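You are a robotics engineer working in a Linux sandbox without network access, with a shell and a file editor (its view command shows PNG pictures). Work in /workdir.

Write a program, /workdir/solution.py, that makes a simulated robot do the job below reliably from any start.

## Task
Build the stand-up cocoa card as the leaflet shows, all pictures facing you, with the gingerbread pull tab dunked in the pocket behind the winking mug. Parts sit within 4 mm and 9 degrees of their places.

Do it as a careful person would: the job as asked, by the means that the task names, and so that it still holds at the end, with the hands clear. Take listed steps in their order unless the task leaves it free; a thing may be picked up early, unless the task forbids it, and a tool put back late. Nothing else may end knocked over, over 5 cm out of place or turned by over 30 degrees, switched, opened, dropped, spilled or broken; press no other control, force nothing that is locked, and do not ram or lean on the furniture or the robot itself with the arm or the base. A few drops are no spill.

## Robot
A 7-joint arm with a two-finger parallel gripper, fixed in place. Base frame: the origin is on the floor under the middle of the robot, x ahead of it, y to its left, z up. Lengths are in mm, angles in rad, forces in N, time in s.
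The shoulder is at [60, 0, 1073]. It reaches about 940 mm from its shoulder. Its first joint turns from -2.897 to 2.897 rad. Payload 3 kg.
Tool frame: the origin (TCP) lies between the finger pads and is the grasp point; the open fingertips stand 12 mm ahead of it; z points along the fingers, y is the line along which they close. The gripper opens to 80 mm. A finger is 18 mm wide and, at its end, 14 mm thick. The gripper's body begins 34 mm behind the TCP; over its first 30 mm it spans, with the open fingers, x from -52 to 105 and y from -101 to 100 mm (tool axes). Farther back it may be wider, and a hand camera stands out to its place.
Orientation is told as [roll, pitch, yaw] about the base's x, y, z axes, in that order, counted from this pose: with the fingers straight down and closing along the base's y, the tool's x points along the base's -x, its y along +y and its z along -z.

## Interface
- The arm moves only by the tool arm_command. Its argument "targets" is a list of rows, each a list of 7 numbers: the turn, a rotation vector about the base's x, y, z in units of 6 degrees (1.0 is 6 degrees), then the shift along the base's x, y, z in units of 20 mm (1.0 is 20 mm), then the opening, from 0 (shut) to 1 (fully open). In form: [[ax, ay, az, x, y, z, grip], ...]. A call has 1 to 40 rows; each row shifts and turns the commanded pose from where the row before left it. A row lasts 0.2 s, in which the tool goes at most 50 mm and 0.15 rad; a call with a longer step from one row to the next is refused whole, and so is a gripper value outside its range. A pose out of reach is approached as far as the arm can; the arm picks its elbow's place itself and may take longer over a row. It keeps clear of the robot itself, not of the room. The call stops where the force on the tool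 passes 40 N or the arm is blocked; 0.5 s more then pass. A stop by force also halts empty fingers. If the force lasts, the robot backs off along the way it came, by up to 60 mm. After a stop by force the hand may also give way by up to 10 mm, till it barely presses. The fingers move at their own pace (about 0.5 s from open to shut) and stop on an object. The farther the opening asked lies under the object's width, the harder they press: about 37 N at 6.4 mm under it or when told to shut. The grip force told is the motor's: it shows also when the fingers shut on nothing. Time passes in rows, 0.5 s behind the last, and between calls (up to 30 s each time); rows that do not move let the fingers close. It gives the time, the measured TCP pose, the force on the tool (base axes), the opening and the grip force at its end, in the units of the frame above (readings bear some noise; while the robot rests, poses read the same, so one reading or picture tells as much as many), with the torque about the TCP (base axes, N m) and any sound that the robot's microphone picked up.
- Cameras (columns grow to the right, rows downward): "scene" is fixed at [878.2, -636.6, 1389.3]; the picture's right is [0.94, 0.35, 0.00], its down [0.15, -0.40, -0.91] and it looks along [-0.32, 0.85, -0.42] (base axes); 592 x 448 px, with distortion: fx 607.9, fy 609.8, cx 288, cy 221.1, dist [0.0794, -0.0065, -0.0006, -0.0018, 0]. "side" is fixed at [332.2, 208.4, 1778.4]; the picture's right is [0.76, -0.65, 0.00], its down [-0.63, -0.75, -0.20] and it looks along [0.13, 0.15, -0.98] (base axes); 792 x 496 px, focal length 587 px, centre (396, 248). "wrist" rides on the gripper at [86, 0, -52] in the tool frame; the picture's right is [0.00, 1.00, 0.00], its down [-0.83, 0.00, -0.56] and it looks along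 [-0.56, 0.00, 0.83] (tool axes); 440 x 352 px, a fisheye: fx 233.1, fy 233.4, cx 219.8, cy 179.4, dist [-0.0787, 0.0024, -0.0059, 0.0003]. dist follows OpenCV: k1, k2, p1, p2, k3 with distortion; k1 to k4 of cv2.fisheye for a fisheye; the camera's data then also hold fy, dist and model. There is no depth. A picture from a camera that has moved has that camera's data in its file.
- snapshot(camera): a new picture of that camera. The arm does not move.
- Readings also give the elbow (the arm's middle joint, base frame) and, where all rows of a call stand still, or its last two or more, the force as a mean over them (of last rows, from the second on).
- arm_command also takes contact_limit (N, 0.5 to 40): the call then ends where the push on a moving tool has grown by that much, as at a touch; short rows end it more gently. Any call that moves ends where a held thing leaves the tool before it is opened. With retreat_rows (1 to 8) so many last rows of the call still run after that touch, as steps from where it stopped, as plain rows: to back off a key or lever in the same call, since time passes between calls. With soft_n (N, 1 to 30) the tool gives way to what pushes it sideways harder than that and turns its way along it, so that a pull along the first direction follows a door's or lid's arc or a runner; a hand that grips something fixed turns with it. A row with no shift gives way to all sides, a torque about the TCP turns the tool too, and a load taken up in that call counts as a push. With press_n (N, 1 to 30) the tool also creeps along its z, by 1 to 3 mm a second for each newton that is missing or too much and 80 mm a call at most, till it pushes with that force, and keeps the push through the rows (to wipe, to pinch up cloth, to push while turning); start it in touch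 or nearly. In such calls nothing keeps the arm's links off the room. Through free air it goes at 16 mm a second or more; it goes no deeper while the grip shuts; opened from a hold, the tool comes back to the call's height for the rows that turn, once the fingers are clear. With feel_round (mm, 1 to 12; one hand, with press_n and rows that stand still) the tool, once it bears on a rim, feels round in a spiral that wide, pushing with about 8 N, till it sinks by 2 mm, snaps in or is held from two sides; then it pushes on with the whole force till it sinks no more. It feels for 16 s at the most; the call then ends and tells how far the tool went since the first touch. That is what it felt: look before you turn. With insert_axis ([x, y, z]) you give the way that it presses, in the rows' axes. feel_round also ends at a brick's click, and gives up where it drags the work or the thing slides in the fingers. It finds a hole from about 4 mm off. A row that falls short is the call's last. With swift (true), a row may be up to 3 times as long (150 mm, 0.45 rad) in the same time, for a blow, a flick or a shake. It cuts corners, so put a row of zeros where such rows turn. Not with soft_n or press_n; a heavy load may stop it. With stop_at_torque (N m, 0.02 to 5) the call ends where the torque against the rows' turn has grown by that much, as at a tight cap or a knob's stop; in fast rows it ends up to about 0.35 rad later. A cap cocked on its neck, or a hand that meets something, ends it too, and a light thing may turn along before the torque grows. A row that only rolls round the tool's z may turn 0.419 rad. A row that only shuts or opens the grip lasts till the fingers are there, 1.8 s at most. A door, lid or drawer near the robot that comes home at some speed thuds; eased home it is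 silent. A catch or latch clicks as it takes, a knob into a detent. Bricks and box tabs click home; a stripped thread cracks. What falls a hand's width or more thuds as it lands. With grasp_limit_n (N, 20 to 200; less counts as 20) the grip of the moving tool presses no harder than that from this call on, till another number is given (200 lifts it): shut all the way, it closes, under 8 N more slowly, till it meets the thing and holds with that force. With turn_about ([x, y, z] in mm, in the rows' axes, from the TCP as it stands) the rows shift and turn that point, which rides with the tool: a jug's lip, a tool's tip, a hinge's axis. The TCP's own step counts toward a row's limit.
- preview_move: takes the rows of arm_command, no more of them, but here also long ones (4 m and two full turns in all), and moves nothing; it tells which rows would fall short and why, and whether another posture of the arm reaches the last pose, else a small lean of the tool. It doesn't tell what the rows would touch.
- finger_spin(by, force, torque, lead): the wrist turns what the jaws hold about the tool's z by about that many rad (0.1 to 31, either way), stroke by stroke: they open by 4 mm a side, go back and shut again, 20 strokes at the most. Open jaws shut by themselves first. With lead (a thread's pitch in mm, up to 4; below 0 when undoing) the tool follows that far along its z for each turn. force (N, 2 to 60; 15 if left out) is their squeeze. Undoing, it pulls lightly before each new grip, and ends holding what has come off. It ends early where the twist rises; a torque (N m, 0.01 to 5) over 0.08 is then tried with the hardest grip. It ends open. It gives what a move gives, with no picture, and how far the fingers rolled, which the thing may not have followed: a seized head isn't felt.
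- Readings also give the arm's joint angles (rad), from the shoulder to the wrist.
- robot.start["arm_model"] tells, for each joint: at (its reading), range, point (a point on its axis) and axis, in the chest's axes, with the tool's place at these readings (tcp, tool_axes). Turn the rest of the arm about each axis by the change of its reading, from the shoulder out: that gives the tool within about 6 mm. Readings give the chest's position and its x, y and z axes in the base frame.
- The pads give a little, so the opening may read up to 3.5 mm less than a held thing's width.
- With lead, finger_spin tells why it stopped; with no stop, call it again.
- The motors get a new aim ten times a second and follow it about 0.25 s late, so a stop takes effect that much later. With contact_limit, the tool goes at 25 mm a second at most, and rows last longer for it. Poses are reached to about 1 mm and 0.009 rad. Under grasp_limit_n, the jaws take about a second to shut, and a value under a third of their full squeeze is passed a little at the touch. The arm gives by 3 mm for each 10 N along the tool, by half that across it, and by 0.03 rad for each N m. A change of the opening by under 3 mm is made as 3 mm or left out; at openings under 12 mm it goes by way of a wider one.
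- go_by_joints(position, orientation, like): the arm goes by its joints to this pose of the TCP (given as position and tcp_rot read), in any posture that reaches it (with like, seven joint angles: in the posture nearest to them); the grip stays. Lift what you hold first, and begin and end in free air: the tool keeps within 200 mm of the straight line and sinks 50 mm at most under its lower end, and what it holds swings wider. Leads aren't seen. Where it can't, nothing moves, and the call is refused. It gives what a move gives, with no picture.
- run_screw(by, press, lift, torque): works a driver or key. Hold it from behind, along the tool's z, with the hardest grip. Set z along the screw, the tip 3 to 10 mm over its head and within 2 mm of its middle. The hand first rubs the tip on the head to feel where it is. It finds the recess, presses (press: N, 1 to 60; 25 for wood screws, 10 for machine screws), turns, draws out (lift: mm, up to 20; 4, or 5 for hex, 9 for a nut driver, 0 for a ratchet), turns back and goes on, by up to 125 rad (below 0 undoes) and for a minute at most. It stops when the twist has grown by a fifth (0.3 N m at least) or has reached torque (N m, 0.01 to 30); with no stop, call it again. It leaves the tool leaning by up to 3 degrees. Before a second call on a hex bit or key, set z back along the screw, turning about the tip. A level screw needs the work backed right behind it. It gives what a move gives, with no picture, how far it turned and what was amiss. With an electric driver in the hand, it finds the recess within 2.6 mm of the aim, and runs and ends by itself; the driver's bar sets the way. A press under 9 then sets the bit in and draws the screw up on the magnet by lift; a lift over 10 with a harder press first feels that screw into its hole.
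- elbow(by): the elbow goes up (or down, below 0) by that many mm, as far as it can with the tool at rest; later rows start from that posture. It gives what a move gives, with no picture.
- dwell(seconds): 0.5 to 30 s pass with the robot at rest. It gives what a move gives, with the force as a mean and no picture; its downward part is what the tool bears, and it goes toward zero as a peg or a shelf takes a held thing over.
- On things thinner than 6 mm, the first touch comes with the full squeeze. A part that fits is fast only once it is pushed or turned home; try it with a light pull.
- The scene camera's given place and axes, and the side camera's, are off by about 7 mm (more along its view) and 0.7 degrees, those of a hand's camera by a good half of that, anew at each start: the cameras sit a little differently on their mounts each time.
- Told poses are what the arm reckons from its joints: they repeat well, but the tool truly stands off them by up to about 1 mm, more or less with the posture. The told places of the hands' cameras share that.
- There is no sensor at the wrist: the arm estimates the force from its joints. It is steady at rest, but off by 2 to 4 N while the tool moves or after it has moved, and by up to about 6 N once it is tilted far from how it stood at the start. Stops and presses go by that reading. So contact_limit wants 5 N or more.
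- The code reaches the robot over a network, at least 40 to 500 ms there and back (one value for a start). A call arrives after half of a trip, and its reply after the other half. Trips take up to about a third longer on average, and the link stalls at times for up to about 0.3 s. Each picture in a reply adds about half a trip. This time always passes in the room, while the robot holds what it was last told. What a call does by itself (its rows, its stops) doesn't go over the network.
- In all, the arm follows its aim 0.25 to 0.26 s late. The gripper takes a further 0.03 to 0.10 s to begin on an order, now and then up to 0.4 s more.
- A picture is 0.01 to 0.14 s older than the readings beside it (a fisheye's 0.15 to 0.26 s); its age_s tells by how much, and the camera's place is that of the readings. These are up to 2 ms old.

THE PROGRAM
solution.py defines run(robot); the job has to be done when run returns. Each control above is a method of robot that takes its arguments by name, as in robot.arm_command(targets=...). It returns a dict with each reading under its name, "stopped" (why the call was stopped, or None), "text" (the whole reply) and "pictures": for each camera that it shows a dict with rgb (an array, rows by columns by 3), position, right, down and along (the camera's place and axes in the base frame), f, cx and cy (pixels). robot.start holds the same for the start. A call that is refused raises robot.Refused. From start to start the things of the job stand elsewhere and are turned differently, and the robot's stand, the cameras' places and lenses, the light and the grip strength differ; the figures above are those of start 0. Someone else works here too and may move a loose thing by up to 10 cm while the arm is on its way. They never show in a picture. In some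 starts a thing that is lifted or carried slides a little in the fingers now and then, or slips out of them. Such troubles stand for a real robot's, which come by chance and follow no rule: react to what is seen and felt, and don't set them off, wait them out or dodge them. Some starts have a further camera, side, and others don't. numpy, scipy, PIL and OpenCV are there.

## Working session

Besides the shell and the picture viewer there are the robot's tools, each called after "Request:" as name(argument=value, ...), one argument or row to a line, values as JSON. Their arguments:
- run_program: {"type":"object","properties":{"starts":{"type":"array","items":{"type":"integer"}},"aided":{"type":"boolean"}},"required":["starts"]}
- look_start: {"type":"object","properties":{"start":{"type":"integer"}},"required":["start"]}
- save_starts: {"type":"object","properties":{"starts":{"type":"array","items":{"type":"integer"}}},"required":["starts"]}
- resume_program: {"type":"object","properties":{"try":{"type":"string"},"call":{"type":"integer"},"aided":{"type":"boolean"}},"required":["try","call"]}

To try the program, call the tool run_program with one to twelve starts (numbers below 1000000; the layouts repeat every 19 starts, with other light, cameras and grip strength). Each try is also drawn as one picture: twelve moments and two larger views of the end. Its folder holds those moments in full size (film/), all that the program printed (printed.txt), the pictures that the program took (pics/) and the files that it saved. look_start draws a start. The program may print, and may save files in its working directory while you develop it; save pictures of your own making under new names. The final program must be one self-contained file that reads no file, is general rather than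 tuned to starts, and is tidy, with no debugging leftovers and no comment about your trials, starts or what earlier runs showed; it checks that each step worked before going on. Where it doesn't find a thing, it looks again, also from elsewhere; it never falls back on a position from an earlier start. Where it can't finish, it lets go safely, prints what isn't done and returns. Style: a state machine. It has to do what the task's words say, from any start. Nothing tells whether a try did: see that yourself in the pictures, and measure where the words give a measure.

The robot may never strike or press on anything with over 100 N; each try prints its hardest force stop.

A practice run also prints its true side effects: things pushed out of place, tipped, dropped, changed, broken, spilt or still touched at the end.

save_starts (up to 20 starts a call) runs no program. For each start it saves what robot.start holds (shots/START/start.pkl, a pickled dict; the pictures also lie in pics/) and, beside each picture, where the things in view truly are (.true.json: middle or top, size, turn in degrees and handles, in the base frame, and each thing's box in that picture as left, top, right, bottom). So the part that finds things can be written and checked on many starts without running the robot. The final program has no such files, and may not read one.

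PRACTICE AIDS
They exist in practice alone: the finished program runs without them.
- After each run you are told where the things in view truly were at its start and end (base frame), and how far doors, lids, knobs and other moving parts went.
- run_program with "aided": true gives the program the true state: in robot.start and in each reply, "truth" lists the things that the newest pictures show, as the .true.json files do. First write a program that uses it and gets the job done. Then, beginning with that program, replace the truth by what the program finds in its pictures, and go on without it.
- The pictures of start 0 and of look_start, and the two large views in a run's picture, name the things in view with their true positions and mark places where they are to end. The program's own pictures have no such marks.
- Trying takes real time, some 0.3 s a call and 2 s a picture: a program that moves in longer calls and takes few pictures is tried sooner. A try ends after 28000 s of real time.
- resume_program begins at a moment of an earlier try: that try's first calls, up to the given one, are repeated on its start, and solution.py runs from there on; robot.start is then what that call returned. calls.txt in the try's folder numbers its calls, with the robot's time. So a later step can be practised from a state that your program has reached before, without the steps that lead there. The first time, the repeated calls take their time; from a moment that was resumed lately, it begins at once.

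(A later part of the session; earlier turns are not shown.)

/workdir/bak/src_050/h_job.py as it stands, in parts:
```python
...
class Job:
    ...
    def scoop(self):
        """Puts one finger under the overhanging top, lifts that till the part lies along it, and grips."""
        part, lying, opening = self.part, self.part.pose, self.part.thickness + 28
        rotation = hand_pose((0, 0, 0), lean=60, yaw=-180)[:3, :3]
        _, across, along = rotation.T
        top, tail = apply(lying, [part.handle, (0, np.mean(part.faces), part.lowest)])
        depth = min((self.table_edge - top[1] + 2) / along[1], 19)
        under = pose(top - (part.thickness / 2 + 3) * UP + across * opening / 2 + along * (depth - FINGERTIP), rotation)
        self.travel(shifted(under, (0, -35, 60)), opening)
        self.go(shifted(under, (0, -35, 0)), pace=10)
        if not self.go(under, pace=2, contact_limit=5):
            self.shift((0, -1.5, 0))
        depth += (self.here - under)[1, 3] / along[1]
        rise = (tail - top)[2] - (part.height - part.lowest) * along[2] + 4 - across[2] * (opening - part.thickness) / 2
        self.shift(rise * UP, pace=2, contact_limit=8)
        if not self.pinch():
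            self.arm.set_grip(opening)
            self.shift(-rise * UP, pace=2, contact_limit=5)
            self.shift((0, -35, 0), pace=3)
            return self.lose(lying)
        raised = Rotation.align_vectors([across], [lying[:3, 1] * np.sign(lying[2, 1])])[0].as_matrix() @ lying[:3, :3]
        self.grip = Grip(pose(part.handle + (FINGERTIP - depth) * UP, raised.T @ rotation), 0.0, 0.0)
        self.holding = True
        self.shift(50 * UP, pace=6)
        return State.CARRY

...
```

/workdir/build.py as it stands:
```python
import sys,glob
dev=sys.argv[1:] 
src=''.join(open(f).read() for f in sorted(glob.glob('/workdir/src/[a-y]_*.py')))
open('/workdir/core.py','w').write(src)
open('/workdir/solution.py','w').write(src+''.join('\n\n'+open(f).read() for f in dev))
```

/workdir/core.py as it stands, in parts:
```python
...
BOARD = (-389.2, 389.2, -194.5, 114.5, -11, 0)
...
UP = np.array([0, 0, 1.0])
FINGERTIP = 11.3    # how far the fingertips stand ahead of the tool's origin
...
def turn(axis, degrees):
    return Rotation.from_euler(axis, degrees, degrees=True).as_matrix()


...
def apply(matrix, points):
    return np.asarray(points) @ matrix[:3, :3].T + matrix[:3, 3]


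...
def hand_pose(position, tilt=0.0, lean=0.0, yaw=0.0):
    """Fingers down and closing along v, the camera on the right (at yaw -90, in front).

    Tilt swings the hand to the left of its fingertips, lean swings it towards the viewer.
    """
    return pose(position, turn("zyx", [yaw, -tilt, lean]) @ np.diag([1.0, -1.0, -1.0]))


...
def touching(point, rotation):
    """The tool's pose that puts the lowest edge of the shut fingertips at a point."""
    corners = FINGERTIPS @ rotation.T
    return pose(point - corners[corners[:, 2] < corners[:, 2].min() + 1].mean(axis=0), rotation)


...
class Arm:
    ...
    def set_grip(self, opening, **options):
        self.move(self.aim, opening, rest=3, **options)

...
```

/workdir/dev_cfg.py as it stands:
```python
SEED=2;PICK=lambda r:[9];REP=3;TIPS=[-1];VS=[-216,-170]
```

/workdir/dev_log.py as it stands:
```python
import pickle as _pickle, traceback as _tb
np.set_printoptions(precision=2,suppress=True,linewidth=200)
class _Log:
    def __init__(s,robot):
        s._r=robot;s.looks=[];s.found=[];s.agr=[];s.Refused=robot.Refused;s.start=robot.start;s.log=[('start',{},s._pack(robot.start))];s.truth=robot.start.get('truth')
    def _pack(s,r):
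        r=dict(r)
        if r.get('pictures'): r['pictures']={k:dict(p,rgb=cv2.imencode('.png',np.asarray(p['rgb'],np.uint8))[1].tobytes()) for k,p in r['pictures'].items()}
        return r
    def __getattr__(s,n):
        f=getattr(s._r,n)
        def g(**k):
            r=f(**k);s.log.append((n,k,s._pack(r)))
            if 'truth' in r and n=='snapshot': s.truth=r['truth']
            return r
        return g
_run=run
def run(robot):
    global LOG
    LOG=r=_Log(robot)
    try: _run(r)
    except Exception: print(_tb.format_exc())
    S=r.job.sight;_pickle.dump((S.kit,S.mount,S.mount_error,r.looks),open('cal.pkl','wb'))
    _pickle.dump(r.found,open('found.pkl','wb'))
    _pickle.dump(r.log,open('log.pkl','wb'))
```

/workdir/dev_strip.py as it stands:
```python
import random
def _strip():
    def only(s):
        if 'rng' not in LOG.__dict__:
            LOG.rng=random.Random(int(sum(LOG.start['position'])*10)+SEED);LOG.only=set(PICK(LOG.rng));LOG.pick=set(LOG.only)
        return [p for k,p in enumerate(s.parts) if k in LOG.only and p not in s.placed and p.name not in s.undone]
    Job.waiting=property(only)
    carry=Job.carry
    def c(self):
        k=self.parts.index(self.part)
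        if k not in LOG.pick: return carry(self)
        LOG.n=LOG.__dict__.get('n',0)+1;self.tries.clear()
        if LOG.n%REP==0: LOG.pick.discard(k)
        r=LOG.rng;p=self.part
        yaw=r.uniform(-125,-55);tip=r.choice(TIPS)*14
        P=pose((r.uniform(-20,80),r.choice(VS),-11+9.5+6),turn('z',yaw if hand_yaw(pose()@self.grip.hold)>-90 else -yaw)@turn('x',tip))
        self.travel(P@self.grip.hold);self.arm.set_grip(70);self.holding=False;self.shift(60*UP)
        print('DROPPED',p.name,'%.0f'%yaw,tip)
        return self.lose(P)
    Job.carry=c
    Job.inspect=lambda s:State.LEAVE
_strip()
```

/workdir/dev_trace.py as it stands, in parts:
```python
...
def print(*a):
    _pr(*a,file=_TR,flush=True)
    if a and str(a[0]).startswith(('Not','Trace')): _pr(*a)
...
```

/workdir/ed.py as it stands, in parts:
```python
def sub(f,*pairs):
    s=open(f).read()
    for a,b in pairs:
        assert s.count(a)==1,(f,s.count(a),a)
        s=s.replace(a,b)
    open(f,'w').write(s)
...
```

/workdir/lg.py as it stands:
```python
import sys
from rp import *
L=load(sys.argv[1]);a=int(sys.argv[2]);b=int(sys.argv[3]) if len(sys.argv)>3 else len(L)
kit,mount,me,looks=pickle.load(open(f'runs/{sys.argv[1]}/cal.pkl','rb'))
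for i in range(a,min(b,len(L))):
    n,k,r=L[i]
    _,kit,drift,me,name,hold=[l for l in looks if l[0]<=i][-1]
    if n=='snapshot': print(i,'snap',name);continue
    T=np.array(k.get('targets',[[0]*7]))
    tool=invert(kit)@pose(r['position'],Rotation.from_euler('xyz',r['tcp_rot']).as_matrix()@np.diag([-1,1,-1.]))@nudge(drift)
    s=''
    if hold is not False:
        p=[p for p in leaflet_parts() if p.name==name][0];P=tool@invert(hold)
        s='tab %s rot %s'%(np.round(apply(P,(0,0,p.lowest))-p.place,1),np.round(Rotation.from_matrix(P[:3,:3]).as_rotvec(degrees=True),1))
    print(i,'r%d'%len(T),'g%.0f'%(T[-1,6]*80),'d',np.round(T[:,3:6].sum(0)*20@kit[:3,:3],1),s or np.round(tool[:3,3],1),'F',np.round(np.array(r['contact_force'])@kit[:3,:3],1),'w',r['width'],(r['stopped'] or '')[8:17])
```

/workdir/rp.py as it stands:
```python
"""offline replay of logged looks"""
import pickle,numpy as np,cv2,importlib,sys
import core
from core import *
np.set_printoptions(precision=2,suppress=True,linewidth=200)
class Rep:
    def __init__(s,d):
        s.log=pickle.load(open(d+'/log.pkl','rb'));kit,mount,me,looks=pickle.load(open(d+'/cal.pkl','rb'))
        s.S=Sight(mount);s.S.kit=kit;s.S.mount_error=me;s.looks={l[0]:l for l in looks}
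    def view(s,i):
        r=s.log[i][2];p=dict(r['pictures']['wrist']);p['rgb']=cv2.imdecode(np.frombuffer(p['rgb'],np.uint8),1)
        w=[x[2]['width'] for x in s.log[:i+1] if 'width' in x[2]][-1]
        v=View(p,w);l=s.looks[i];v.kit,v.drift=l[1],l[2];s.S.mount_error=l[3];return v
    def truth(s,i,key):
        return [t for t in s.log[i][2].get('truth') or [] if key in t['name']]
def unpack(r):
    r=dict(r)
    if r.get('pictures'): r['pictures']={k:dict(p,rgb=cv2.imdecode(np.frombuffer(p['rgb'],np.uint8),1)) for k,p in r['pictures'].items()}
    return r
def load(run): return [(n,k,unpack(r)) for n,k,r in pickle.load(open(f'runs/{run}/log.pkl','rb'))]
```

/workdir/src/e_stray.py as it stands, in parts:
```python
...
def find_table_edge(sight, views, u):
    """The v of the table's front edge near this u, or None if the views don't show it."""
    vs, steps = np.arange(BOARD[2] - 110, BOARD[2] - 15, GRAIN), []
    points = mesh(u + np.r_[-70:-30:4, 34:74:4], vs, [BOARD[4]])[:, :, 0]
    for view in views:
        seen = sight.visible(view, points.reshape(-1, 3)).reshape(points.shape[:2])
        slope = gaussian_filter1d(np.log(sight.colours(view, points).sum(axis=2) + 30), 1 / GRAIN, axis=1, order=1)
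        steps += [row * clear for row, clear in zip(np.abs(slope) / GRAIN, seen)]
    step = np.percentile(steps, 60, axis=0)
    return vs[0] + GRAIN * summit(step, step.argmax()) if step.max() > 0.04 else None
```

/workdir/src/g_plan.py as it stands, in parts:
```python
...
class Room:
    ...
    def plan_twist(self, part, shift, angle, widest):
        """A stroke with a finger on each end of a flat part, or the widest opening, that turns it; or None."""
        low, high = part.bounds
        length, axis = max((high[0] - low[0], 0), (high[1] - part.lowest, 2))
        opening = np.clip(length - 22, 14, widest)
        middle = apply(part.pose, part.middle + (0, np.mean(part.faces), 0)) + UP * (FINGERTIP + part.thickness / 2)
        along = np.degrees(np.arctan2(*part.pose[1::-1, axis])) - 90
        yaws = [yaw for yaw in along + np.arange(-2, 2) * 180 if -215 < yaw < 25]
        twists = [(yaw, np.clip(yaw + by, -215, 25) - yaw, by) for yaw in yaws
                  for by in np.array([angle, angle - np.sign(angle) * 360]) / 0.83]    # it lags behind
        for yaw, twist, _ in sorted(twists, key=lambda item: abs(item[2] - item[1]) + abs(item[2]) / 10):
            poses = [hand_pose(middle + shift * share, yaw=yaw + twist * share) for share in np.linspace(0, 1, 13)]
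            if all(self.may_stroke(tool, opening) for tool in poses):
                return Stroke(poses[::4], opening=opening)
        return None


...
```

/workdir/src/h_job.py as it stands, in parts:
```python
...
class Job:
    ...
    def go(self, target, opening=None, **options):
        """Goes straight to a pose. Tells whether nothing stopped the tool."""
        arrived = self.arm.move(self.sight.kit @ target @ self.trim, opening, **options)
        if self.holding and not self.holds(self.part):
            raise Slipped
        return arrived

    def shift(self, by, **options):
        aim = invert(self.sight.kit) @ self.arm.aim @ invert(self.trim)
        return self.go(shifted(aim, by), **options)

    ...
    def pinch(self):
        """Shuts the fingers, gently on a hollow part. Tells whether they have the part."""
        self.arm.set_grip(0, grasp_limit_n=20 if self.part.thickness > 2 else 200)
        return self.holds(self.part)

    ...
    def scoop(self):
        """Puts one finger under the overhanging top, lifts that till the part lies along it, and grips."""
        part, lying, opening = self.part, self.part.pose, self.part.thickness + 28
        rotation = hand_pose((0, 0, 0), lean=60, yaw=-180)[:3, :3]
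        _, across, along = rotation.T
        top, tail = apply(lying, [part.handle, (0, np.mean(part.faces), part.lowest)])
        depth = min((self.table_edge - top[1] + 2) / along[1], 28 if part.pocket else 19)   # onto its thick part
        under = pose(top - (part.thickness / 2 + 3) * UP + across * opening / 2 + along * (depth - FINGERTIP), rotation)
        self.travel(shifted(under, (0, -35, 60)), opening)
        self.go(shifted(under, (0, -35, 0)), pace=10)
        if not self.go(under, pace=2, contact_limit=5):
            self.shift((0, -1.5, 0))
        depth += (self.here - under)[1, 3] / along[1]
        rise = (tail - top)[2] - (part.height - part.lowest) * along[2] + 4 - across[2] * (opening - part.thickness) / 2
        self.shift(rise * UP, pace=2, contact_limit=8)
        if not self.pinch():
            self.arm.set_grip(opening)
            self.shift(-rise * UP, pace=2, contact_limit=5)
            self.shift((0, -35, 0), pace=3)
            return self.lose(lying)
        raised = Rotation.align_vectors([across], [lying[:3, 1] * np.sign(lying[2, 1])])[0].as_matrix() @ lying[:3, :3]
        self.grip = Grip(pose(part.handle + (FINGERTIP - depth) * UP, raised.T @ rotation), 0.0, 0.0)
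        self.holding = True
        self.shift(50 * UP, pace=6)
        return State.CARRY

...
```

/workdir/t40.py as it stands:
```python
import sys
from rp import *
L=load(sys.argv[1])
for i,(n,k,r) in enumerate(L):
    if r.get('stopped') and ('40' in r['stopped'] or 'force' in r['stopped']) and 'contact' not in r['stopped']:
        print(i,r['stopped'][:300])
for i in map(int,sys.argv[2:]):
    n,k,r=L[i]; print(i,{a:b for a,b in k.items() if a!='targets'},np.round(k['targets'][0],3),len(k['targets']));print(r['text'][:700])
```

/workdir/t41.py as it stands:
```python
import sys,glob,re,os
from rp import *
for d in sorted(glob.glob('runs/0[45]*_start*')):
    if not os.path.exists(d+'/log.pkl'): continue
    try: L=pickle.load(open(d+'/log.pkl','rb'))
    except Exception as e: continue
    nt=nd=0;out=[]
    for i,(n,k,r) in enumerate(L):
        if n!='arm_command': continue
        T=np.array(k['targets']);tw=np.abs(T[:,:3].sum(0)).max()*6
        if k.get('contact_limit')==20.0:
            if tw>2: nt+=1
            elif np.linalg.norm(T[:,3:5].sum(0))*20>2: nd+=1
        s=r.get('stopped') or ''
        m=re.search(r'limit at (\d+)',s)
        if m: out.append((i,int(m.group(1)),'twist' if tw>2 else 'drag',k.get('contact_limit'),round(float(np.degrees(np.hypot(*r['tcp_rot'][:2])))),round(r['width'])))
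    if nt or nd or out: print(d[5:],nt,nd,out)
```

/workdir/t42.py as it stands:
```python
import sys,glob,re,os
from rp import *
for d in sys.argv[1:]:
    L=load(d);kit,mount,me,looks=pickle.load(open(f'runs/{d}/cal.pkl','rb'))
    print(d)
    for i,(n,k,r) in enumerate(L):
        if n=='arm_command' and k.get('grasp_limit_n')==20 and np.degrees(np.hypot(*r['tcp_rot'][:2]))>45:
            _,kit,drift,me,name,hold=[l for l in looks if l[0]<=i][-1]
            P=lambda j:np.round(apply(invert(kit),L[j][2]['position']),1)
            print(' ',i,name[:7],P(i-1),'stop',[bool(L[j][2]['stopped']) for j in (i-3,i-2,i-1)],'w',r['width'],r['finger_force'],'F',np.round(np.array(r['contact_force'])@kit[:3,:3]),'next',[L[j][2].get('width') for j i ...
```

```bash
cd /workdir && cp -r src bak/src_054 && cat ed.py && cat > t43.py <<'E'
from ed import *
sub('src/h_job.py','''        depth = min((self.table_edge - top[1] + 2) / along[1], 28 if part.pocket else 19)   # onto its thick part
''','''        depth = min((self.table_edge - top[1] + 2) / along[1], 19)
''')
sub('src/h_job.py','''        self.shift(rise * UP, pace=2, contact_limit=8)
        if not self.pinch():
            self.arm.set_grip(opening)
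''','''        self.shift(rise * UP, pace=2, contact_limit=8)
        lifted = self.here
        if part.pocket:     # with its tail at the board's side, the fingers slide on to where it is thick
            self.arm.set_grip(part.thickness + 8)
            self.shift((0, BOARD[2] - tail[1] + 9, 0), pace=1.5, contact_limit=5)
            depth += 6
        if not self.pinch():
            self.go(lifted, part.thickness + 8, pace=2)
            self.arm.set_grip(opening)
''')
sub('src/e_stray.py','''    step = np.percentile(steps, 60, axis=0)
''','''    step = np.percentile(steps or [0 * vs], 60, axis=0)
''')
sub('src/g_plan.py','''        middle = apply(part.pose, part.middle + (0, np.mean(part.faces), 0)) + UP * (FINGERTIP + part.thickness / 2)
''','''        middle = apply(part.pose, part.middle + (0, np.mean(part.faces), 0)) + UP * part.thickness / 2
''')
sub('src/g_plan.py','''        for yaw, twist, _ in sorted(twists, key=lambda item: abs(item[2] - item[1]) + abs(item[2]) / 10):
            poses = [hand_pose(middle + shift * share, yaw=yaw + twist * share) for share in np.linspace(0, 1, 13)]
''','''        twists.sort(key=lambda item: abs(item[2] - item[1]) + abs(item[2]) / 10)
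        for (yaw, twist, _), tilt in itertools.product(twists, (15, -15)):
            on_edge = hand_pose((0, 0, 0), tilt)[:3, :3]
            poses = [touching(middle + shift * share, turn("z", yaw + twist * share) @ on_edge)
                     for share in np.linspace(0, 1, 13)]
''')
E
python3 t43.py && cat dev_trace.py | head -60 && echo 'SEED=2;PICK=lambda r:[9]+r.sample([0,1,2,3,4,5,6,7,8],2);REP=2;TIPS=[-1,-1,1];VS=[-216,-170,-160]' > dev_cfg.py && python3 build.py dev_trace.py dev_log.py dev_cfg.py dev_strip.py; cat tr.sh
```

```text
def sub(f,*pairs):
    s=open(f).read()
    for a,b in pairs:
        assert s.count(a)==1,(f,s.count(a),a)
        s=s.replace(a,b)
    open(f,'w').write(s)
def between(f,start,end,new):
    s=open(f).read();i=s.index(start);j=s.index(end,i) if end else len(s)
    open(f,'w').write(s[:i]+new+s[j:])
#!/bin/bash
# tr.sh RUN : short trace
grep -v -e '^  #' -e '^END' -e '     lean' -e '     spot' -e '     face' -e '   steady' -e '^\[' -e 'SEARCH -> SEARCH' runs/$1/trace.txt | sed -e 's/  */ /g' -e 's/\[ /[/g' -e 's/\. /  /g' -e 's/\.\]/]/g' -e 's/  */ /g' -e 's/ edge.*//' -e 's/it sank and.*//' -e 's/ face \[[^]]*\]//' -e 's/stopped in row [0-9]*: the force on the tool//' -e 's/ as much as was.*//' -e 's/(the readings.*//' | cut -c1-130Traceback (most recent call last):
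  File "/workdir/t43.py", line 2, in <module>
    sub('src/h_job.py','''        depth = min((self.table_edge - top[1] + 2) / along[1], 28 if part.pocket else 19)   # onto its thick part
    ~~~^^^^^^^^^^^^^^^^^^^^^^^^^^^^^^^^^^^^^^^^^^^^^^^^^^^^^^^^^^^^^^^^^^^^^^^^^^^^^^^^^^^^^^^^^^^^^^^^^^^^^^^^^^^^^^^^^^^^^^^^^^^^^^^^^^^^
    ''','''        depth = min((self.table_edge - top[1] + 2) / along[1], 19)
    ^^^^^^^^^^^^^^^^^^^^^^^^^^^^^^^^^^^^^^^^^^^^^^^^^^^^^^^^^^^^^^^^^^^^^^^^^
    ''')
    ^^^^
  File "/workdir/ed.py", line 3, in sub
    for a,b in pairs:
        ^^^
ValueError: too many values to unpack (expected 2)
```

```bash
cd /workdir && sed -i 's/^from ed import \*/import ed\ndef sub(f,a,b): ed.sub(f,(a,b))/' t43.py && python3 t43.py && echo 'SEED=2;PICK=lambda r:[9]+r.sample([0,1,2,3,4,5,6,7,8],2);REP=2;TIPS=[-1,-1,1];VS=[-216,-170,-160]' > dev_cfg.py && python3 build.py dev_trace.py dev_log.py dev_cfg.py dev_strip.py; diff -r src bak/src_054
```

```text
diff -r src/e_stray.py bak/src_054/e_stray.py
177c177
<     step = np.percentile(steps or [0 * vs], 60, axis=0)
---
>     step = np.percentile(steps, 60, axis=0)
diff -r src/g_plan.py bak/src_054/g_plan.py
236c236
<         middle = apply(part.pose, part.middle + (0, np.mean(part.faces), 0)) + UP * part.thickness / 2
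---
>         middle = apply(part.pose, part.middle + (0, np.mean(part.faces), 0)) + UP * (FINGERTIP + part.thickness / 2)
241,245c241,242
<         twists.sort(key=lambda item: abs(item[2] - item[1]) + abs(item[2]) / 10)
<         for (yaw, twist, _), tilt in itertools.product(twists, (15, -15)):
<             on_edge = hand_pose((0, 0, 0), tilt)[:3, :3]
<             poses = [touching(middle + shift * share, turn("z", yaw + twist * share) @ on_edge)
<                      for share in np.linspace(0, 1, 13)]
---
>         for yaw, twist, _ in sorted(twists, key=lambda item: abs(item[2] - item[1]) + abs(item[2]) / 10):
>             poses = [hand_pose(middle + shift * share, yaw=yaw + twist * share) for share in np.linspace(0, 1, 13)]
diff -r src/h_job.py bak/src_054/h_job.py
634c634
<         depth = min((self.table_edge - top[1] + 2) / along[1], 19)
---
>         depth = min((self.table_edge - top[1] + 2) / along[1], 28 if part.pocket else 19)   # onto its thick part
643,647d642
<         lifted = self.here
<         if part.pocket:     # with its tail at the board's side, the fingers slide on to where it is thick
<             self.arm.set_grip(part.thickness + 8)
<             self.shift((0, BOARD[2] - tail[1] + 9, 0), pace=1.5, contact_limit=5)
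<             depth += 6
649d643
<             self.go(lifted, part.thickness + 8, pace=2)
```

Request:
run_program(
  starts=[12,14,7],
)

```text
start 12: the program ran to its end; ended at 1620 s after 718 calls; force stops 2, the hardest at 71 N; side effects: none; picture: runs/055_start12/film.png
truly, at the start (base frame, mm): gingerbread man cutout middle [622.0, 99.0, 764.0], turned -45.0 degrees; tree biscuit cutout middle [595.0, 218.0, 767.0], turned -45.0 degrees; gingerbread girl cutout middle [548.0, 173.0, 766.0], turned -45.0 degrees; candy cane cutout middle [702.0, 111.0, 773.0], turned -45.0 degrees; snowflake cup cutout middle [275.0, 446.0, 770.0], turned -45.0 degrees; marshmallow cup cutout middle [183.0, 538.0, 770.0], turned -45.0 degrees; candy cane cutout middle [583.0, 138.0, 773.0], turned -45.0 degrees; cream topped mug cutout middle [340.0, 494.0, 777.0], turned -45.0 degrees; dotted mug cutout middle [234.0, 600.0, 773.0], turned -45.0 degrees; winking mug cutout middle [292.0, 549.0, 773.0], turned -45.0 degrees; speech bubble cutout middle [668.0, 145.0, 784.0], turned -45.0 degrees; gingerbread pull tab middle [629.0, 181.0, 784.0], turned -45.0 degrees; snowflake backdrop middle [362.0, 617.0, 795.0], turned -45.0 degrees; folded greeting banner middle [704.0, 237.0, 773.0], turned -45.0 degrees
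truly, at the end (base frame, mm): gingerbread man cutout middle [624.0, 101.0, 764.0], turned -45.0 degrees; tree biscuit cutout middle [597.0, 220.0, 767.0], turned -45.0 degrees; gingerbread girl cutout middle [545.0, 336.0, 767.0], turned -44.0 degrees; candy cane cutout middle [704.0, 113.0, 773.0], turned -45.0 degrees; snowflake cup cutout middle [482.0, 437.0, 785.0], turned -45.0 degrees; marshmallow cup cutout middle [184.0, 538.0, 770.0], turned -45.0 degrees; candy cane cutout middle [585.0, 140.0, 773.0], turned -45.0 degrees; cream topped mug cutout middle [342.0, 495.0, 777.0], turned -45.0 degrees; dotted mug cutout middle [235.0, 601.0, 773.0], turned -45.0 degrees; winking mug cutout middle [574.0, 388.0, 802.0], turned -45.0 degrees; speech bubble cutout middle [670.0, 147.0, 784.0], turned -45.0 degrees; gingerbread pull tab middle [631.0, 182.0, 784.0], turned -45.0 degrees; snowflake backdrop middle [365.0, 619.0, 795.0], turned -45.0 degrees; folded greeting banner middle [705.0, 239.0, 773.0], turned -45.0 degrees; green project board middle [496.0, 383.0, 755.0], turned -45.0 degrees; stepped card base middle [524.0, 411.0, 762.0], turned -45.0 degrees

start 14: the program ran to its end; ended at 1795 s after 953 calls; force stops 1, the hardest at 50 N; side effects: none; picture: runs/055_start14/film.png
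truly, at the start (base frame, mm): gingerbread man cutout middle [658.0, 64.0, 764.0], turned -45.0 degrees; tree biscuit cutout middle [630.0, 183.0, 767.0], turned -45.0 degrees; gingerbread girl cutout middle [583.0, 138.0, 766.0], turned -45.0 degrees; candy cane cutout middle [737.0, 76.0, 773.0], turned -45.0 degrees; snowflake cup cutout middle [311.0, 410.0, 770.0], turned -45.0 degrees; marshmallow cup cutout middle [219.0, 503.0, 770.0], turned -45.0 degrees; candy cane cutout middle [618.0, 103.0, 773.0], turned -45.0 degrees; cream topped mug cutout middle [376.0, 459.0, 777.0], turned -45.0 degrees; dotted mug cutout middle [270.0, 565.0, 773.0], turned -45.0 degrees; winking mug cutout middle [327.0, 513.0, 773.0], turned -45.0 degrees; speech bubble cutout middle [704.0, 110.0, 784.0], turned -45.0 degrees; gingerbread pull tab middle [665.0, 146.0, 784.0], turned -45.0 degrees; snowflake backdrop middle [397.0, 581.0, 795.0], turned -45.0 degrees; folded greeting banner middle [739.0, 202.0, 773.0], turned -45.0 degrees; green project board middle [530.0, 346.0, 755.0], turned -45.0 degrees; stepped card base middle [559.0, 375.0, 762.0], turned -45.0 degrees
truly, at the end (base frame, mm): gingerbread man cutout middle [658.0, 64.0, 764.0], turned -45.0 degrees; tree biscuit cutout middle [422.0, 200.0, 731.0], turned -42.0 degrees; gingerbread girl cutout middle [583.0, 138.0, 766.0], turned -45.0 degrees; candy cane cutout middle [737.0, 76.0, 773.0], turned -45.0 degrees; snowflake cup cutout middle [311.0, 410.0, 770.0], turned -45.0 degrees; marshmallow cup cutout middle [564.0, 353.0, 785.0], turned -45.0 degrees; candy cane cutout middle [618.0, 103.0, 773.0], turned -45.0 degrees; cream topped mug cutout middle [376.0, 459.0, 777.0], turned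 -45.0 degrees; dotted mug cutout middle [270.0, 565.0, 773.0], turned -45.0 degrees; winking mug cutout middle [402.0, 211.0, 736.0], turned -49.0 degrees; speech bubble cutout middle [704.0, 110.0, 784.0], turned -45.0 degrees; gingerbread pull tab middle [664.0, 145.0, 784.0], turned -45.0 degrees; snowflake backdrop middle [399.0, 583.0, 795.0], turned -45.0 degrees; folded greeting banner middle [739.0, 202.0, 773.0], turned -45.0 degrees; green project board middle [530.0, 346.0, 755.0], turned -45.0 degrees; stepped card base middle [558.0, 375.0, 762.0], turned -45.0 degrees
Not done: the tree biscuit (picking up the tree biscuit didn't work in 24 tries).
Not done: the winking mug (picking up the winking mug didn't work in 24 tries).

start 7: the program ran to its end; ended at 2325 s after 1045 calls; force stops 1, the hardest at 137 N; side effects: none; picture: runs/055_start7/film.png
truly, at the start (base frame, mm): gingerbread man cutout middle [728.0, 134.0, 764.0], turned -45.0 degrees; tree biscuit cutout middle [701.0, 254.0, 767.0], turned -45.0 degrees; gingerbread girl cutout middle [654.0, 209.0, 766.0], turned -45.0 degrees; candy cane cutout middle [808.0, 147.0, 773.0], turned -45.0 degrees; snowflake cup cutout middle [382.0, 481.0, 770.0], turned -45.0 degrees; marshmallow cup cutout middle [289.0, 573.0, 770.0], turned -45.0 degrees; candy cane cutout middle [689.0, 174.0, 773.0], turned -45.0 degrees; cream topped mug cutout middle [447.0, 529.0, 777.0], turned -45.0 degrees; dotted mug cutout middle [340.0, 636.0, 773.0], turned -45.0 degrees; winking mug cutout middle [398.0, 584.0, 773.0], turned -45.0 degrees; speech bubble cutout middle [774.0, 180.0, 784.0], turned -45.0 degrees; gingerbread pull tab middle [735.0, 216.0, 784.0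], turned -45.0 degrees; snowflake backdrop middle [468.0, 652.0, 795.0], turned -45.0 degrees; folded greeting banner middle [810.0, 272.0, 773.0], turned -45.0 degrees; green project board middle [601.0, 417.0, 755.0], turned -45.0 degrees; stepped card base middle [629.0, 445.0, 762.0], turned -45.0 degrees
truly, at the end (base frame, mm): gingerbread man cutout middle [730.0, 136.0, 764.0], turned -45.0 degrees; tree biscuit cutout middle [703.0, 255.0, 767.0], turned -45.0 degrees; gingerbread girl cutout middle [656.0, 210.0, 766.0], turned -45.0 degrees; candy cane cutout middle [810.0, 149.0, 773.0], turned -45.0 degrees; snowflake cup cutout middle [588.0, 474.0, 785.0], turned -45.0 degrees; marshmallow cup cutout middle [291.0, 574.0, 770.0], turned -45.0 degrees; candy cane cutout middle [691.0, 175.0, 773.0], turned -45.0 degrees; cream topped mug cutout middle [448.0, 530.0, 777.0], turned -45.0 degrees; dotted mug cutout middle [630.0, 470.0, 802.0], turned -44.0 degrees; winking mug cutout middle [681.0, 425.0, 802.0], turned -45.0 degrees; speech bubble cutout middle [776.0, 182.0, 784.0], turned -45.0 degrees; gingerbread pull tab middle [736.0, 217.0, 784.0], turned -45.0 degrees; snowflake backdrop middle [471.0, 655.0, 795.0], turned -45.0 degrees; folded greeting banner middle [811.0, 274.0, 773.0], turned -45.0 degrees; green project board middle [603.0, 419.0, 755.0], turned -45.0 degrees; stepped card base middle [630.0, 447.0, 762.0], turned -45.0 degrees
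```

```bash
cd /workdir && sed -i "s#runs/0\[45\]\*_start\*#runs/'+sys.argv[1]+'_start*#" t41.py && python3 t41.py 055; for s in 7 12 14; do echo == $s; ./tr.sh 055_start$s | grep -B1 -A2 "passed its"; done; python3 t42.py 055_start12 055_start7 055_start14 | cut -c1-150
```

```text
055_start12 33 17 [(66, 51, 'twist', 20.0, 15, 19), (331, 71, 'drag', None, 15, 2)]
055_start14 12 32 [(478, 50, 'drag', None, 14, 2)]
055_start7 48 30 [(525, 137, 'drag', None, 16, 2)]
== 7
== 12
FOUND #57 1.93 [18 -225 -9] up [0.96 -0.27 0.04]
! stopped #66  passed its limit at 51 N 
STROKE press at [16 -230 5] by [-4 6 0] twist -90 yaw -106 lean -14
FOUND #76 1.70 [17 -225 -9] up [0.33 -0.94 0.01]
== 14
055_start12
  425 winking [  52.1 -228.    19.6] stop [False, False, False] w 8.7 17.8 F [-1. -6. -1.] next [8.4, 8.4, 8.4]
  490 winking [  63.5 -224.6   19.2] stop [False, False, False] w 8.4 18.6 F [ 1.  0. -1.] next [8.4, 8.4, 8.7]
  621 winking [  48.  -241.7   18.9] stop [False, False, True] w 6.1 20.9 F [-0. -2. -0.] next [16.3, 36.1, 36.1]
  660 winking [  48.8 -242.6   18.7] stop [False, False, True] w 1.9 25.4 F [-0. -0. -0.] next [16.0, 35.7, 35.7]
  698 winking [  46.  -225.6   18.4] stop [False, False, False] w 8.4 18.0 F [-2.  1. -0.] next [8.4, 8.4, 8.4]
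055_start7
  657 winking [  49.9 -226.5   19.7] stop [False, False, False] w 8.4 19.8 F [-2.  4. -1.] next [8.4, 8.4, 8.4]
  794 winking [   9.5 -241.6   20.5] stop [False, False, True] w 6.4 22.9 F [-4.  0. -1.] next [16.0, 36.0, 36.4]
  817 winking [   6.5 -244.7   17.4] stop [False, False, True] w 2.0 22.6 F [-2.  3.  1.] next [16.0, 36.0, 36.0]
  840 winking [   5.2 -244.8   18.4] stop [False, False, True] w 2.0 22.8 F [-4.  2. -2.] next [16.0, 36.0, 36.0]
  900 winking [   4.3 -243.5   20. ] stop [False, False, True] w 2.0 23.0 F [-3. -0. -2.] next [16.0, 36.0, 36.0]
  923 winking [   3.8 -244.3   18.3] stop [False, False, True] w 2.0 22.5 F [-3.  3. -3.] next [16.0, 36.0, 36.0]
  946 winking [   2.9 -246.6   19.1] stop [False, False, True] w 2.0 23.5 F [-3.  3. -2.] next [16.0, 36.0, 36.0]
  986 winking [   2.  -242.9   19.3] stop [False, False, True] w 6.0 22.5 F [-4. -1. -2.] next [16.0, 36.0, 36.0]
  1025 winking [   6.2 -227.2   17.9] stop [False, False, False] w 8.4 31.2 F [-2.  3. -1.] next [8.4, 8.4, 8.4]
055_start14
```

```bash
cd /workdir && python3 lg.py 055_start7 515 529; python3 t40.py 055_start7 525 | tail -16 | cut -c1-220; echo; python3 lg.py 055_start12 326 333; python3 lg.py 055_start14 473 480; python3 lg.py 055_start12 616 624
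```

```text
515 r15 g80 d [-10.8 -33.2   0. ] [  10.2 -247.5  117.3] F [-1.6  2.7 -1.2] w 79.6 
516 r17 g30 d [-10.1 -32.    0. ] [   0.  -280.6  117.4] F [-2.1  2.5 -1.1] w 29.6 
517 r3 g30 d [  0.    0.  -60.4] [   0.2 -280.9   56.2] F [-2.2  3.3 -1.3] w 29.6 
518 r6 g30 d [  0.   0. -60.] [   0.2 -280.3   -3.5] F [-3.7  0.8 -0.2] w 29.6 
519 r18 g30 d [ 0. 35.  0.] [   0.6 -245.1   -3.4] F [-2.1  1.4 -0.3] w 29.6 
520 r10 g30 d [-0. -0. 19.] [   0.5 -245.1   15. ] F [-3.4  3.1 -2. ] w 29.6 
521 r4 g0 d [0. 0. 0.] [   0.4 -245.2   15.7] F [-3.3  3.6  0. ] w 1.6 
522 r9 g0 d [ 0.  0. 50.] [   1.1 -244.8   66.3] F [-1.9  3.6 -2.1] w 1.6 
523 r2 g0 d [ 0.  0. 10.] [   0.2 -245.2   75.7] F [-1.6  3.7 -1.3] w 1.6 
524 r12 g0 d [77.5 80.2  0. ] [  76.1 -165.    76.1] F [-2.6  2.5  0.2] w 1.6 
525 r2 g0 d [  0.    0.  -32.4] [  75.9 -164.2   50.5] F [-1.7  1.8 -1.2] w 2.0 in row 2:
526 snap dotted mug
527 snap dotted mug
528 snap dotted mug
1035 stopped in row 13: the force on the tool changed by as much as was asked; the commanded pose now lies on the row's line, as far along as the tool got
525 {} [ 0.    0.    0.    0.    0.   -1.62  0.  ] 2
t: 1143.5
position: [566.9, 277.9, 790.8]
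tcp_rot: [0.245, -0.119, 0.319]
contact_force: [0.1, 2.5, -1.2]
wrist_torque: [-0.37, -0.02, -0.22]
width: 2.0
finger_force: 43.9
joint angles: [1.019, 0.627, -0.511, 2.101, 1.098, 0.557, -0.695]
elbow: [221.9, 186.0, 1287.0]
joints allow a turn about the tool's z of: [2.793, -4.363]
chest position: [0.1, -0.0, 1073.0]
chest axes: [[1.0, 0.0, 0.0], [0.0, 1.0, 0.0], [0.0, 0.0, 1.0]]
stops so far: 1, the hardest at 137 N
stopped in row 2: the force on the tool passed its limit at 137 N (the readings are from after the stop); the commanded pose is now the measured one

326 r9 g30 d [-0.  -0.  17.2] [  40.2 -243.6   11.7] F [ 0.  -0.1 -1.6] w 30.4 
327 r4 g0 d [0. 0. 0.] [  40.3 -243.1   12.9] F [0.2 0.4 1.5] w 1.9 
328 r9 g0 d [-0. -0. 50.] [  39.6 -243.9   61.6] F [-1.1  1.  -1.6] w 1.5 
329 r2 g0 d [-0. -0. 10.] [  39.8 -243.9   72. ] F [-0.1  0.9 -1.5] w 1.5 
330 r18 g0 d [-22.4  82.2   0. ] [  19.1 -161.9   72.1] F [ 0.4  0.4 -0.5] w 1.5 
331 r2 g0 d [  0.    0.  -30.4] [  17.9 -162.3   49.2] F [-0.1  0.6 -0.2] w 1.9 in row 2:
332 snap snowflake cup
473 r7 g19 d [  0.   0. -25.] [-329.5 -149.8   50.4] F [0.6 0.  0.9] w 19.0 
474 r4 g0 d [0. 0. 0.] [-329.3 -149.8   50.5] F [ 0.4 -0.1  0.8] w 1.6 
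475 r7 g0 d [ 0.  -0.  17.5] [-329.3 -149.9   68. ] F [ 2.1 -1.1 -1.5] w 1.6 
476 r3 g0 d [-0. -0. 50.] [-329.  -150.3  118.4] F [ 0.  -2.1 -2.1] w 1.6 
477 r18 g0 d [328.3 -23.9   0. ] [   0.  -173.8  117.9] F [-1.4 -0.7 -0.4] w 1.6 
478 r4 g0 d [  0.    0.  -77.3] [   0.6 -173.6   44.9] F [ 1.3 -0.6 -0.5] w 1.7 in row 4:
479 snap marshmallow cup
616 r6 g36 d [  0.   0. -60.] [  47.7 -279.1    0.3] F [-1.8 -0.2 -0.2] w 36.5 
617 r18 g36 d [ 0. 35.  0.] [  48.6 -243.4   -0.1] F [-0.4  0.4 -0.6] w 36.5 
618 r10 g36 d [-0.   0.  19.2] [  47.5 -243.6   19.3] F [ 0.   0.4 -1.9] w 36.5 
619 r4 g16 d [0. 0. 0.] [  47.6 -243.6   19.2] F [ 0.1  0.4 -1.9] w 16.7 
620 r11 g16 d [-0.  16.4  0. ] [  48.  -242.2   19.2] F [ 0.   0.6 -0.6] w 16.7 in row 4:
621 r4 g0 d [0. 0. 0.] [  48.  -243.    18.2] F [-0.4 -2.  -0.3] w 6.1 
622 r1 g16 d [-0.5 -1.5  0.1] [  47.8 -243.5   19.2] F [-0.1  1.3 -0.7] w 16.3 
623 r4 g36 d [0. 0. 0.] [  47.7 -243.9   19.5] F [ 0.1  2.1 -0.9] w 36.1 
```

```bash
cd /workdir && ./tr.sh 055_start14 | grep -v '^! stopped.*changed' | cut -c1-90 | awk 'NR<=24 || (NR>=62 && NR<=92)'
```

```text
TOOK tree biscuit [-0.4 0 31.4] tilt 12 0.0 1.0 w 1.6 44.5
DROPPED tree biscuit -87 14
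! #46 tree biscuit CARRY -> SEARCH [18 -217 95]
FOUND #55 3.07 [6 -222 -10] up [-1 -0 -0.01]
STROKE press at [9 -221 4] by [-0 -4 0] twist 0 yaw -90 lean -15
FOUND #72 3.14 [6 -223 -10] up [-1 0.01 -0.02]
STROKE press at [9 -211 4] by [0 -4 0] twist 0 yaw -90 lean 15
FOUND #89 3.16 [7 -226 -10] up [-1 -0 -0.02]
STROKE press at [3 -235 4] by [0 1 0] twist 0 yaw -90 lean -15
FOUND #106 3.25 [7 -226 -10] up [-1 0.01 -0.02]
STROKE press at [3 -235 4] by [0 0 -0] twist 0 yaw -90 lean -15
FOUND #125 3.12 [6 -227 -10] up [-1 0.01 -0.02]
STROKE press at [3 -235 4] by [0 1 0] twist 0 yaw -90 lean -15
FOUND #142 3.16 [6 -225 -10] up [-1 0.01 -0.02]
STROKE press at [8 -225 4] by [0 -1 0] twist 0 yaw -90 lean -15
FOUND #159 3.26 [6 -225 -10] up [-1 0.01 -0.02]
STROKE press at [9 -224 4] by [0 -2 0] twist 0 yaw -90 lean -15
FOUND #177 3.24 [5 -226 -10] up [-1 0.02 -0.02]
STROKE press at [2 -223 4] by [0 0 0] twist 0 yaw -90 lean 15
FOUND #194 3.09 [4 -227 -10] up [-1 0.01 -0.02]
STROKE press at [1 -235 4] by [0 1 -0] twist 0 yaw -90 lean -15
FOUND #212 3.21 [4 -225 -10] up [-1 0.01 -0.01]
STROKE press at [7 -213 4] by [0 -1 0] twist 0 yaw -90 lean 15
FOUND #230 3.27 [3 -225 -10] up [-1 0.01 -0.01]
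STROKE press at [-10 -227 15] by [-3 2 0] twist -73 yaw -119 lean -13
FOUND #565 1.56 [21 -207 -1] up [-1 0.07 0.05]
STROKE press at [21 -214 19] by [6 -11 0] twist 113 yaw -94 lean -15
FOUND #584 1.28 [4 -219 -10] up [-0.9 -0.43 -0 ]
STROKE press at [7 -224 10] by [3 -1 0] twist 78 yaw -64 lean -14
FOUND #603 1.23 [7 -225 -8] up [-0.11 -0.99 0.08]
STROKE press at [8 -198 10] by [-0 -4 0] twist 0 yaw -90 lean 15
FOUND #620 1.20 [7 -224 -8] up [-0.11 -0.99 0.06]
STROKE press at [9 -197 10] by [-0 -5 0] twist 0 yaw -90 lean 15
FOUND #637 1.17 [7 -224 -9] up [-0.11 -0.99 0.03]
STROKE press at [9 -197 10] by [-0 -5 0] twist 0 yaw -90 lean 15
FOUND #654 1.17 [7 -224 -9] up [-0.11 -0.99 0.05]
STROKE press at [9 -197 10] by [-0 -5 0] twist 0 yaw -90 lean 15
FOUND #673 1.17 [7 -225 -8] up [-0.1 -0.99 0.06]
STROKE press at [8 -198 10] by [0 -4 0] twist 0 yaw -90 lean 15
FOUND #691 1.19 [6 -225 -8] up [-0.12 -0.99 0.08]
STROKE press at [8 -198 10] by [0 -4 0] twist 0 yaw -90 lean 15
FOUND #709 1.17 [6 -224 -8] up [-0.09 -0.99 0.06]
STROKE press at [8 -197 10] by [-0 -5 0] twist 0 yaw -90 lean 15
FOUND #729 1.17 [7 -225 -9] up [-0.09 -0.99 0.05]
STROKE press at [8 -198 10] by [0 -4 0] twist 0 yaw -90 lean 15
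FOUND #746 1.19 [7 -224 -9] up [-0.09 -1 0.05]
STROKE press at [8 -197 10] by [-0 -5 0] twist 0 yaw -90 lean 15
FOUND #765 1.15 [6 -225 -9] up [-0.08 -1 0.05]
STROKE press at [8 -198 10] by [-0 -4 -0] twist 0 yaw -90 lean 15
FOUND #784 1.16 [6 -225 -9] up [-0.08 -1 0.04]
STROKE press at [7 -198 10] by [-0 -4 0] twist 0 yaw -90 lean 15
FOUND #801 1.11 [6 -225 -9] up [-0.1 -0.99 0.05]
STROKE press at [8 -198 10] by [-0 -4 0] twist 0 yaw -90 lean 15
FOUND #819 1.15 [6 -225 -9] up [-0.1 -0.99 0.05]
STROKE press at [8 -198 10] by [-0 -4 0] twist 0 yaw -90 lean 15
```

```bash
cd /workdir && for s in 12 7; do grep -B1 "winking mug SEARCH -> SCOOP" runs/055_start$s/trace.txt | grep FOUND | sed -e 's/  */ /g' | cut -c1-150; done; python3 - <<'E'
from rp import *
for d,I in (('055_start12',(621,660)),('055_start7',(794,817,840,900,986))):
    L=load(d)
    print([L[i-1][2]['stopped'][8:17] for i in I])
E
```

```text
FOUND #416 1.94 [ 59. -228. -3.] up [-0.05 -1. 0.02] face [-0.01 0.02 1. ]
FOUND #481 1.81 [ 64. -229. -2.] up [ 0.13 -0.99 0.02] face [-0.01 0.02 1. ]
FOUND #613 1.67 [ 50. -230. -3.] up [ 0.04 -1. 0.03] face [-0.01 0.03 1. ]
FOUND #651 1.85 [ 51. -229. -2.] up [ 0.01 -1. 0.02] face [-0.01 0.02 1. ]
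FOUND #690 1.56 [ 50. -232. -2.] up [-0.03 -1. 0.02] face [-0. 0.02 1. ]
FOUND #648 1.71 [ 49. -229. -3.] up [ 0.09 -1. 0.02] face [-0.01 0.01 1. ]
FOUND #785 1.74 [ 10. -228. -3.] up [ 0.03 -1. 0.02] face [-0.01 0.02 1. ]
FOUND #807 1.83 [ 8. -227. -3.] up [-0. -1. 0.03] face [-0. 0.03 1. ]
FOUND #830 1.83 [ 8. -227. -3.] up [ 0.02 -1. 0.02] face [-0. 0.02 1. ]
FOUND #890 1.65 [ 6. -230. -3.] up [ 0. -1. 0.02] face [-0.01 0.02 1. ]
FOUND #913 1.79 [ 6. -227. -2.] up [-0.01 -1. 0.02] face [-0.01 0.02 1. ]
FOUND #936 1.85 [ 4. -227. -3.] up [ 0.01 -1. 0.02] face [-0.01 0.02 1. ]
FOUND #978 1.39 [ 5. -233. -3.] up [-0.01 -1. 0.02] face [-0.01 0.02 1. ]
FOUND #1016 1.40 [ 5. -233. -3.] up [ 0.05 -1. 0.02] face [-0.01 0.02 1. ]
['in row 4:', 'in row 3:']
['in row 4:', 'in row 4:', 'in row 2:', 'in row 4:', 'in row 4:']
```

```bash
cd /workdir && python3 - <<'E'
from rp import *
d='055_start12'
L=load(d);kit,mount,me,looks=pickle.load(open(f'runs/{d}/cal.pkl','rb'))
calls=[L[i][1] for i in range(617,622)]
open('solution.py','w').write(f'''
import numpy as np
KIT=np.array({kit.tolist()})
CALLS={calls}
def show(robot,tag):
    r=robot.snapshot(camera='scene');r=robot.snapshot(camera='wrist')
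    K=np.linalg.inv(KIT)
    for t in r['truth']:
        if 'winking' in str(t): print(tag,np.round((K@np.r_[r['position'],1])[:3],1),np.round((K@np.r_[t.get('middle',t.get('centre')),1])[:3],1),t.get('size'))
def run(robot):
    show(robot,'start')
    for n,k in enumerate(CALLS):
        if n==1:
            for a in (0,5):
                r=robot.arm_command(**dict(k,targets=k['targets'][a:a+5]));show(robot,n)
        else:
            r=robot.arm_command(**k);show(robot,n)
        print(r['stopped'],r['width'])
''')
E
python3 -c "
import json,glob
t=json.load(open(sorted(glob.glob('shots/*/pics/*scene.true.json'))[0]))
print(str(t)[:500])"
```

```text
{'time_s': 0.0, 'things': [{'name': 'gingerbread man cutout', 'centre': [622.0, 170.0, 764.0], 'size': [21.0, 2.0, 39.0], 'yaw': -45.0, 'tilt': 0, 'foot_top_z': [744.0, 784.0], 'box': [304, 324, 311, 343]}, {'name': 'tree biscuit cutout', 'centre': [595.0, 289.0, 767.0], 'size': [28.0, 2.0, 44.0], 'yaw': -45.0, 'tilt': 0, 'foot_top_z': [744.0, 789.0], 'box': [309, 283, 318, 302]}, {'name': 'gingerbread girl cutout', 'centre': [548.0, 244.0, 766.0], 'size': [22.0, 2.0, 42.0], 'yaw': -45.0, 'tilt'
```

```bash
cd /workdir && sed -i "s/t.get('size'))/t.get('tilt'),t.get('foot_top_z'))/" solution.py && grep -n "def show" -A6 solution.py | cut -c1-200
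```

```text
5:def show(robot,tag):
6-    r=robot.snapshot(camera='scene');r=robot.snapshot(camera='wrist')
7-    K=np.linalg.inv(KIT)
8-    for t in r['truth']:
9-        if 'winking' in str(t): print(tag,np.round((K@np.r_[r['position'],1])[:3],1),np.round((K@np.r_[t.get('middle',t.get('centre')),1])[:3],1),t.get('tilt'),t.get('foot_top_z'))
10-def run(robot):
11-    show(robot,'start')
```

Request:
resume_program(
  try="055_start12",
  call=616,
  aided=true,
)

```text
start 12: the program crashed; ended at 1380 s after 2 calls; force stops 2, the hardest at 71 N; side effects: none; picture: runs/056_start12/film.png
truly, at the start (base frame, mm): gingerbread man cutout middle [622.0, 99.0, 764.0], turned -45.0 degrees; tree biscuit cutout middle [595.0, 218.0, 767.0], turned -45.0 degrees; gingerbread girl cutout middle [548.0, 173.0, 766.0], turned -45.0 degrees; candy cane cutout middle [702.0, 111.0, 773.0], turned -45.0 degrees; snowflake cup cutout middle [275.0, 446.0, 770.0], turned -45.0 degrees; marshmallow cup cutout middle [183.0, 538.0, 770.0], turned -45.0 degrees; candy cane cutout middle [583.0, 138.0, 773.0], turned -45.0 degrees; cream topped mug cutout middle [340.0, 494.0, 777.0], turned -45.0 degrees; dotted mug cutout middle [234.0, 600.0, 773.0], turned -45.0 degrees; winking mug cutout middle [292.0, 549.0, 773.0], turned -45.0 degrees; speech bubble cutout middle [668.0, 145.0, 784.0], turned -45.0 degrees; gingerbread pull tab middle [629.0, 181.0, 784.0], turned -45.0 degrees; snowflake backdrop middle [362.0, 617.0, 795.0], turned -45.0 degrees; folded greeting banner middle [704.0, 237.0, 773.0], turned -45.0 degrees
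truly, at the end (base frame, mm): gingerbread man cutout middle [624.0, 100.0, 764.0], turned -45.0 degrees; tree biscuit cutout middle [596.0, 219.0, 767.0], turned -45.0 degrees; gingerbread girl cutout middle [545.0, 336.0, 767.0], turned -44.0 degrees; candy cane cutout middle [703.0, 113.0, 773.0], turned -45.0 degrees; snowflake cup cutout middle [482.0, 436.0, 785.0], turned -45.0 degrees; marshmallow cup cutout middle [184.0, 538.0, 770.0], turned -45.0 degrees; candy cane cutout middle [584.0, 139.0, 773.0], turned -45.0 degrees; cream topped mug cutout middle [341.0, 494.0, 777.0], turned -45.0 degrees; dotted mug cutout middle [235.0, 600.0, 773.0], turned -45.0 degrees; winking mug cutout middle [398.0, 212.0, 734.0], turned 137.0 degrees; speech bubble cutout middle [670.0, 146.0, 784.0], turned -45.0 degrees; gingerbread pull tab middle [630.0, 181.0, 784.0], turned -45.0 degrees; snowflake backdrop middle [364.0, 619.0, 795.0], turned -45.0 degrees; folded greeting banner middle [705.0, 238.0, 773.0], turned -45.0 degrees; green project board middle [496.0, 383.0, 755.0], turned -45.0 degrees; stepped card base middle [524.0, 410.0, 762.0], turned -45.0 degrees
Traceback (most recent call last):
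  File "solution.py", line 11, in run
    show(robot,'start')
    ~~~~^^^^^^^^^^^^^^^
  File "solution.py", line 9, in show
    if 'winking' in str(t): print(tag,np.round((K@np.r_[r['position'],1])[:3],1),np.round((K@np.r_[t.get('middle',t.get('centre')),1])[:3],1),t.get('tilt'),t.get('foot_top_z'))
                                                        ~^^^^^^^^^^^^
KeyError: 'position'
```

```bash
cd /workdir && sed -i "s/np.round((K@np.r_\[r\['position'\],1\])\[:3\],1),//" solution.py && sed -i "s/print(r\['stopped'\],r\['width'\])/print('   tool',np.round((np.linalg.inv(KIT)@np.r_[r['position'],1])[:3],1),bool(r['stopped']),r['width'])/" solution.py
```

```text
(no output)
```

Request:
resume_program(
  try="055_start12",
  call=616,
  aided=true,
)

```text
start 12: the program ran to its end; ended at 1401 s after 20 calls; force stops 0; side effects: sc mug red is still touched; picture: runs/057_start12/film.png
truly, at the start (base frame, mm): gingerbread man cutout middle [622.0, 99.0, 764.0], turned -45.0 degrees; tree biscuit cutout middle [595.0, 218.0, 767.0], turned -45.0 degrees; gingerbread girl cutout middle [548.0, 173.0, 766.0], turned -45.0 degrees; candy cane cutout middle [702.0, 111.0, 773.0], turned -45.0 degrees; snowflake cup cutout middle [275.0, 446.0, 770.0], turned -45.0 degrees; marshmallow cup cutout middle [183.0, 538.0, 770.0], turned -45.0 degrees; candy cane cutout middle [583.0, 138.0, 773.0], turned -45.0 degrees; cream topped mug cutout middle [340.0, 494.0, 777.0], turned -45.0 degrees; dotted mug cutout middle [234.0, 600.0, 773.0], turned -45.0 degrees; winking mug cutout middle [292.0, 549.0, 773.0], turned -45.0 degrees; speech bubble cutout middle [668.0, 145.0, 784.0], turned -45.0 degrees; gingerbread pull tab middle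 [629.0, 181.0, 784.0], turned -45.0 degrees; snowflake backdrop middle [362.0, 617.0, 795.0], turned -45.0 degrees; folded greeting banner middle [704.0, 237.0, 773.0], turned -45.0 degrees
truly, at the end (base frame, mm): gingerbread man cutout middle [624.0, 100.0, 764.0], turned -45.0 degrees; tree biscuit cutout middle [596.0, 219.0, 767.0], turned -45.0 degrees; gingerbread girl cutout middle [545.0, 336.0, 767.0], turned -44.0 degrees; candy cane cutout middle [703.0, 113.0, 773.0], turned -45.0 degrees; snowflake cup cutout middle [482.0, 436.0, 785.0], turned -45.0 degrees; marshmallow cup cutout middle [184.0, 538.0, 770.0], turned -45.0 degrees; candy cane cutout middle [584.0, 139.0, 773.0], turned -45.0 degrees; cream topped mug cutout middle [341.0, 494.0, 777.0], turned -45.0 degrees; dotted mug cutout middle [235.0, 600.0, 773.0], turned -45.0 degrees; winking mug cutout middle [404.0, 219.0, 744.0], turned 136.0 degrees; speech bubble cutout middle [670.0, 146.0, 784.0], turned -45.0 degrees; gingerbread pull tab middle [630.0, 181.0, 784.0], turned -45.0 degrees; snowflake backdrop middle [364.0, 619.0, 795.0], turned -45.0 degrees; folded greeting banner middle [705.0, 238.0, 773.0], turned -45.0 degrees; green project board middle [496.0, 383.0, 755.0], turned -45.0 degrees; stepped card base middle [524.0, 410.0, 762.0], turned -45.0 degrees
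start [  51.3 -231.1   -6.9] 90 [730.0, 739.0]
0 [  51.3 -231.1   -6.9] 90 [730.0, 739.0]
   tool [  50.5 -245.    -0.3] False 36.5
1 [  52.  -230.4   -5.9] 90 [730.0, 739.0]
1 [  50.6 -227.5   -2.9] 79 [728.0, 748.0]
   tool [  50.4 -245.1   18.6] False 36.5
2 [  50.6 -224.7    1.1] 63 [725.0, 759.0]
   tool [  50.4 -245.    18.6] False 16.7
3 [  50.7 -223.3    1.1] 63 [725.0, 759.0]
   tool [  49.8 -243.4   18.8] True 16.7
4 [  50.7 -221.9    3.1] 57 [724.0, 763.0]
   tool [  49.9 -244.    18.5] False 6.1
```

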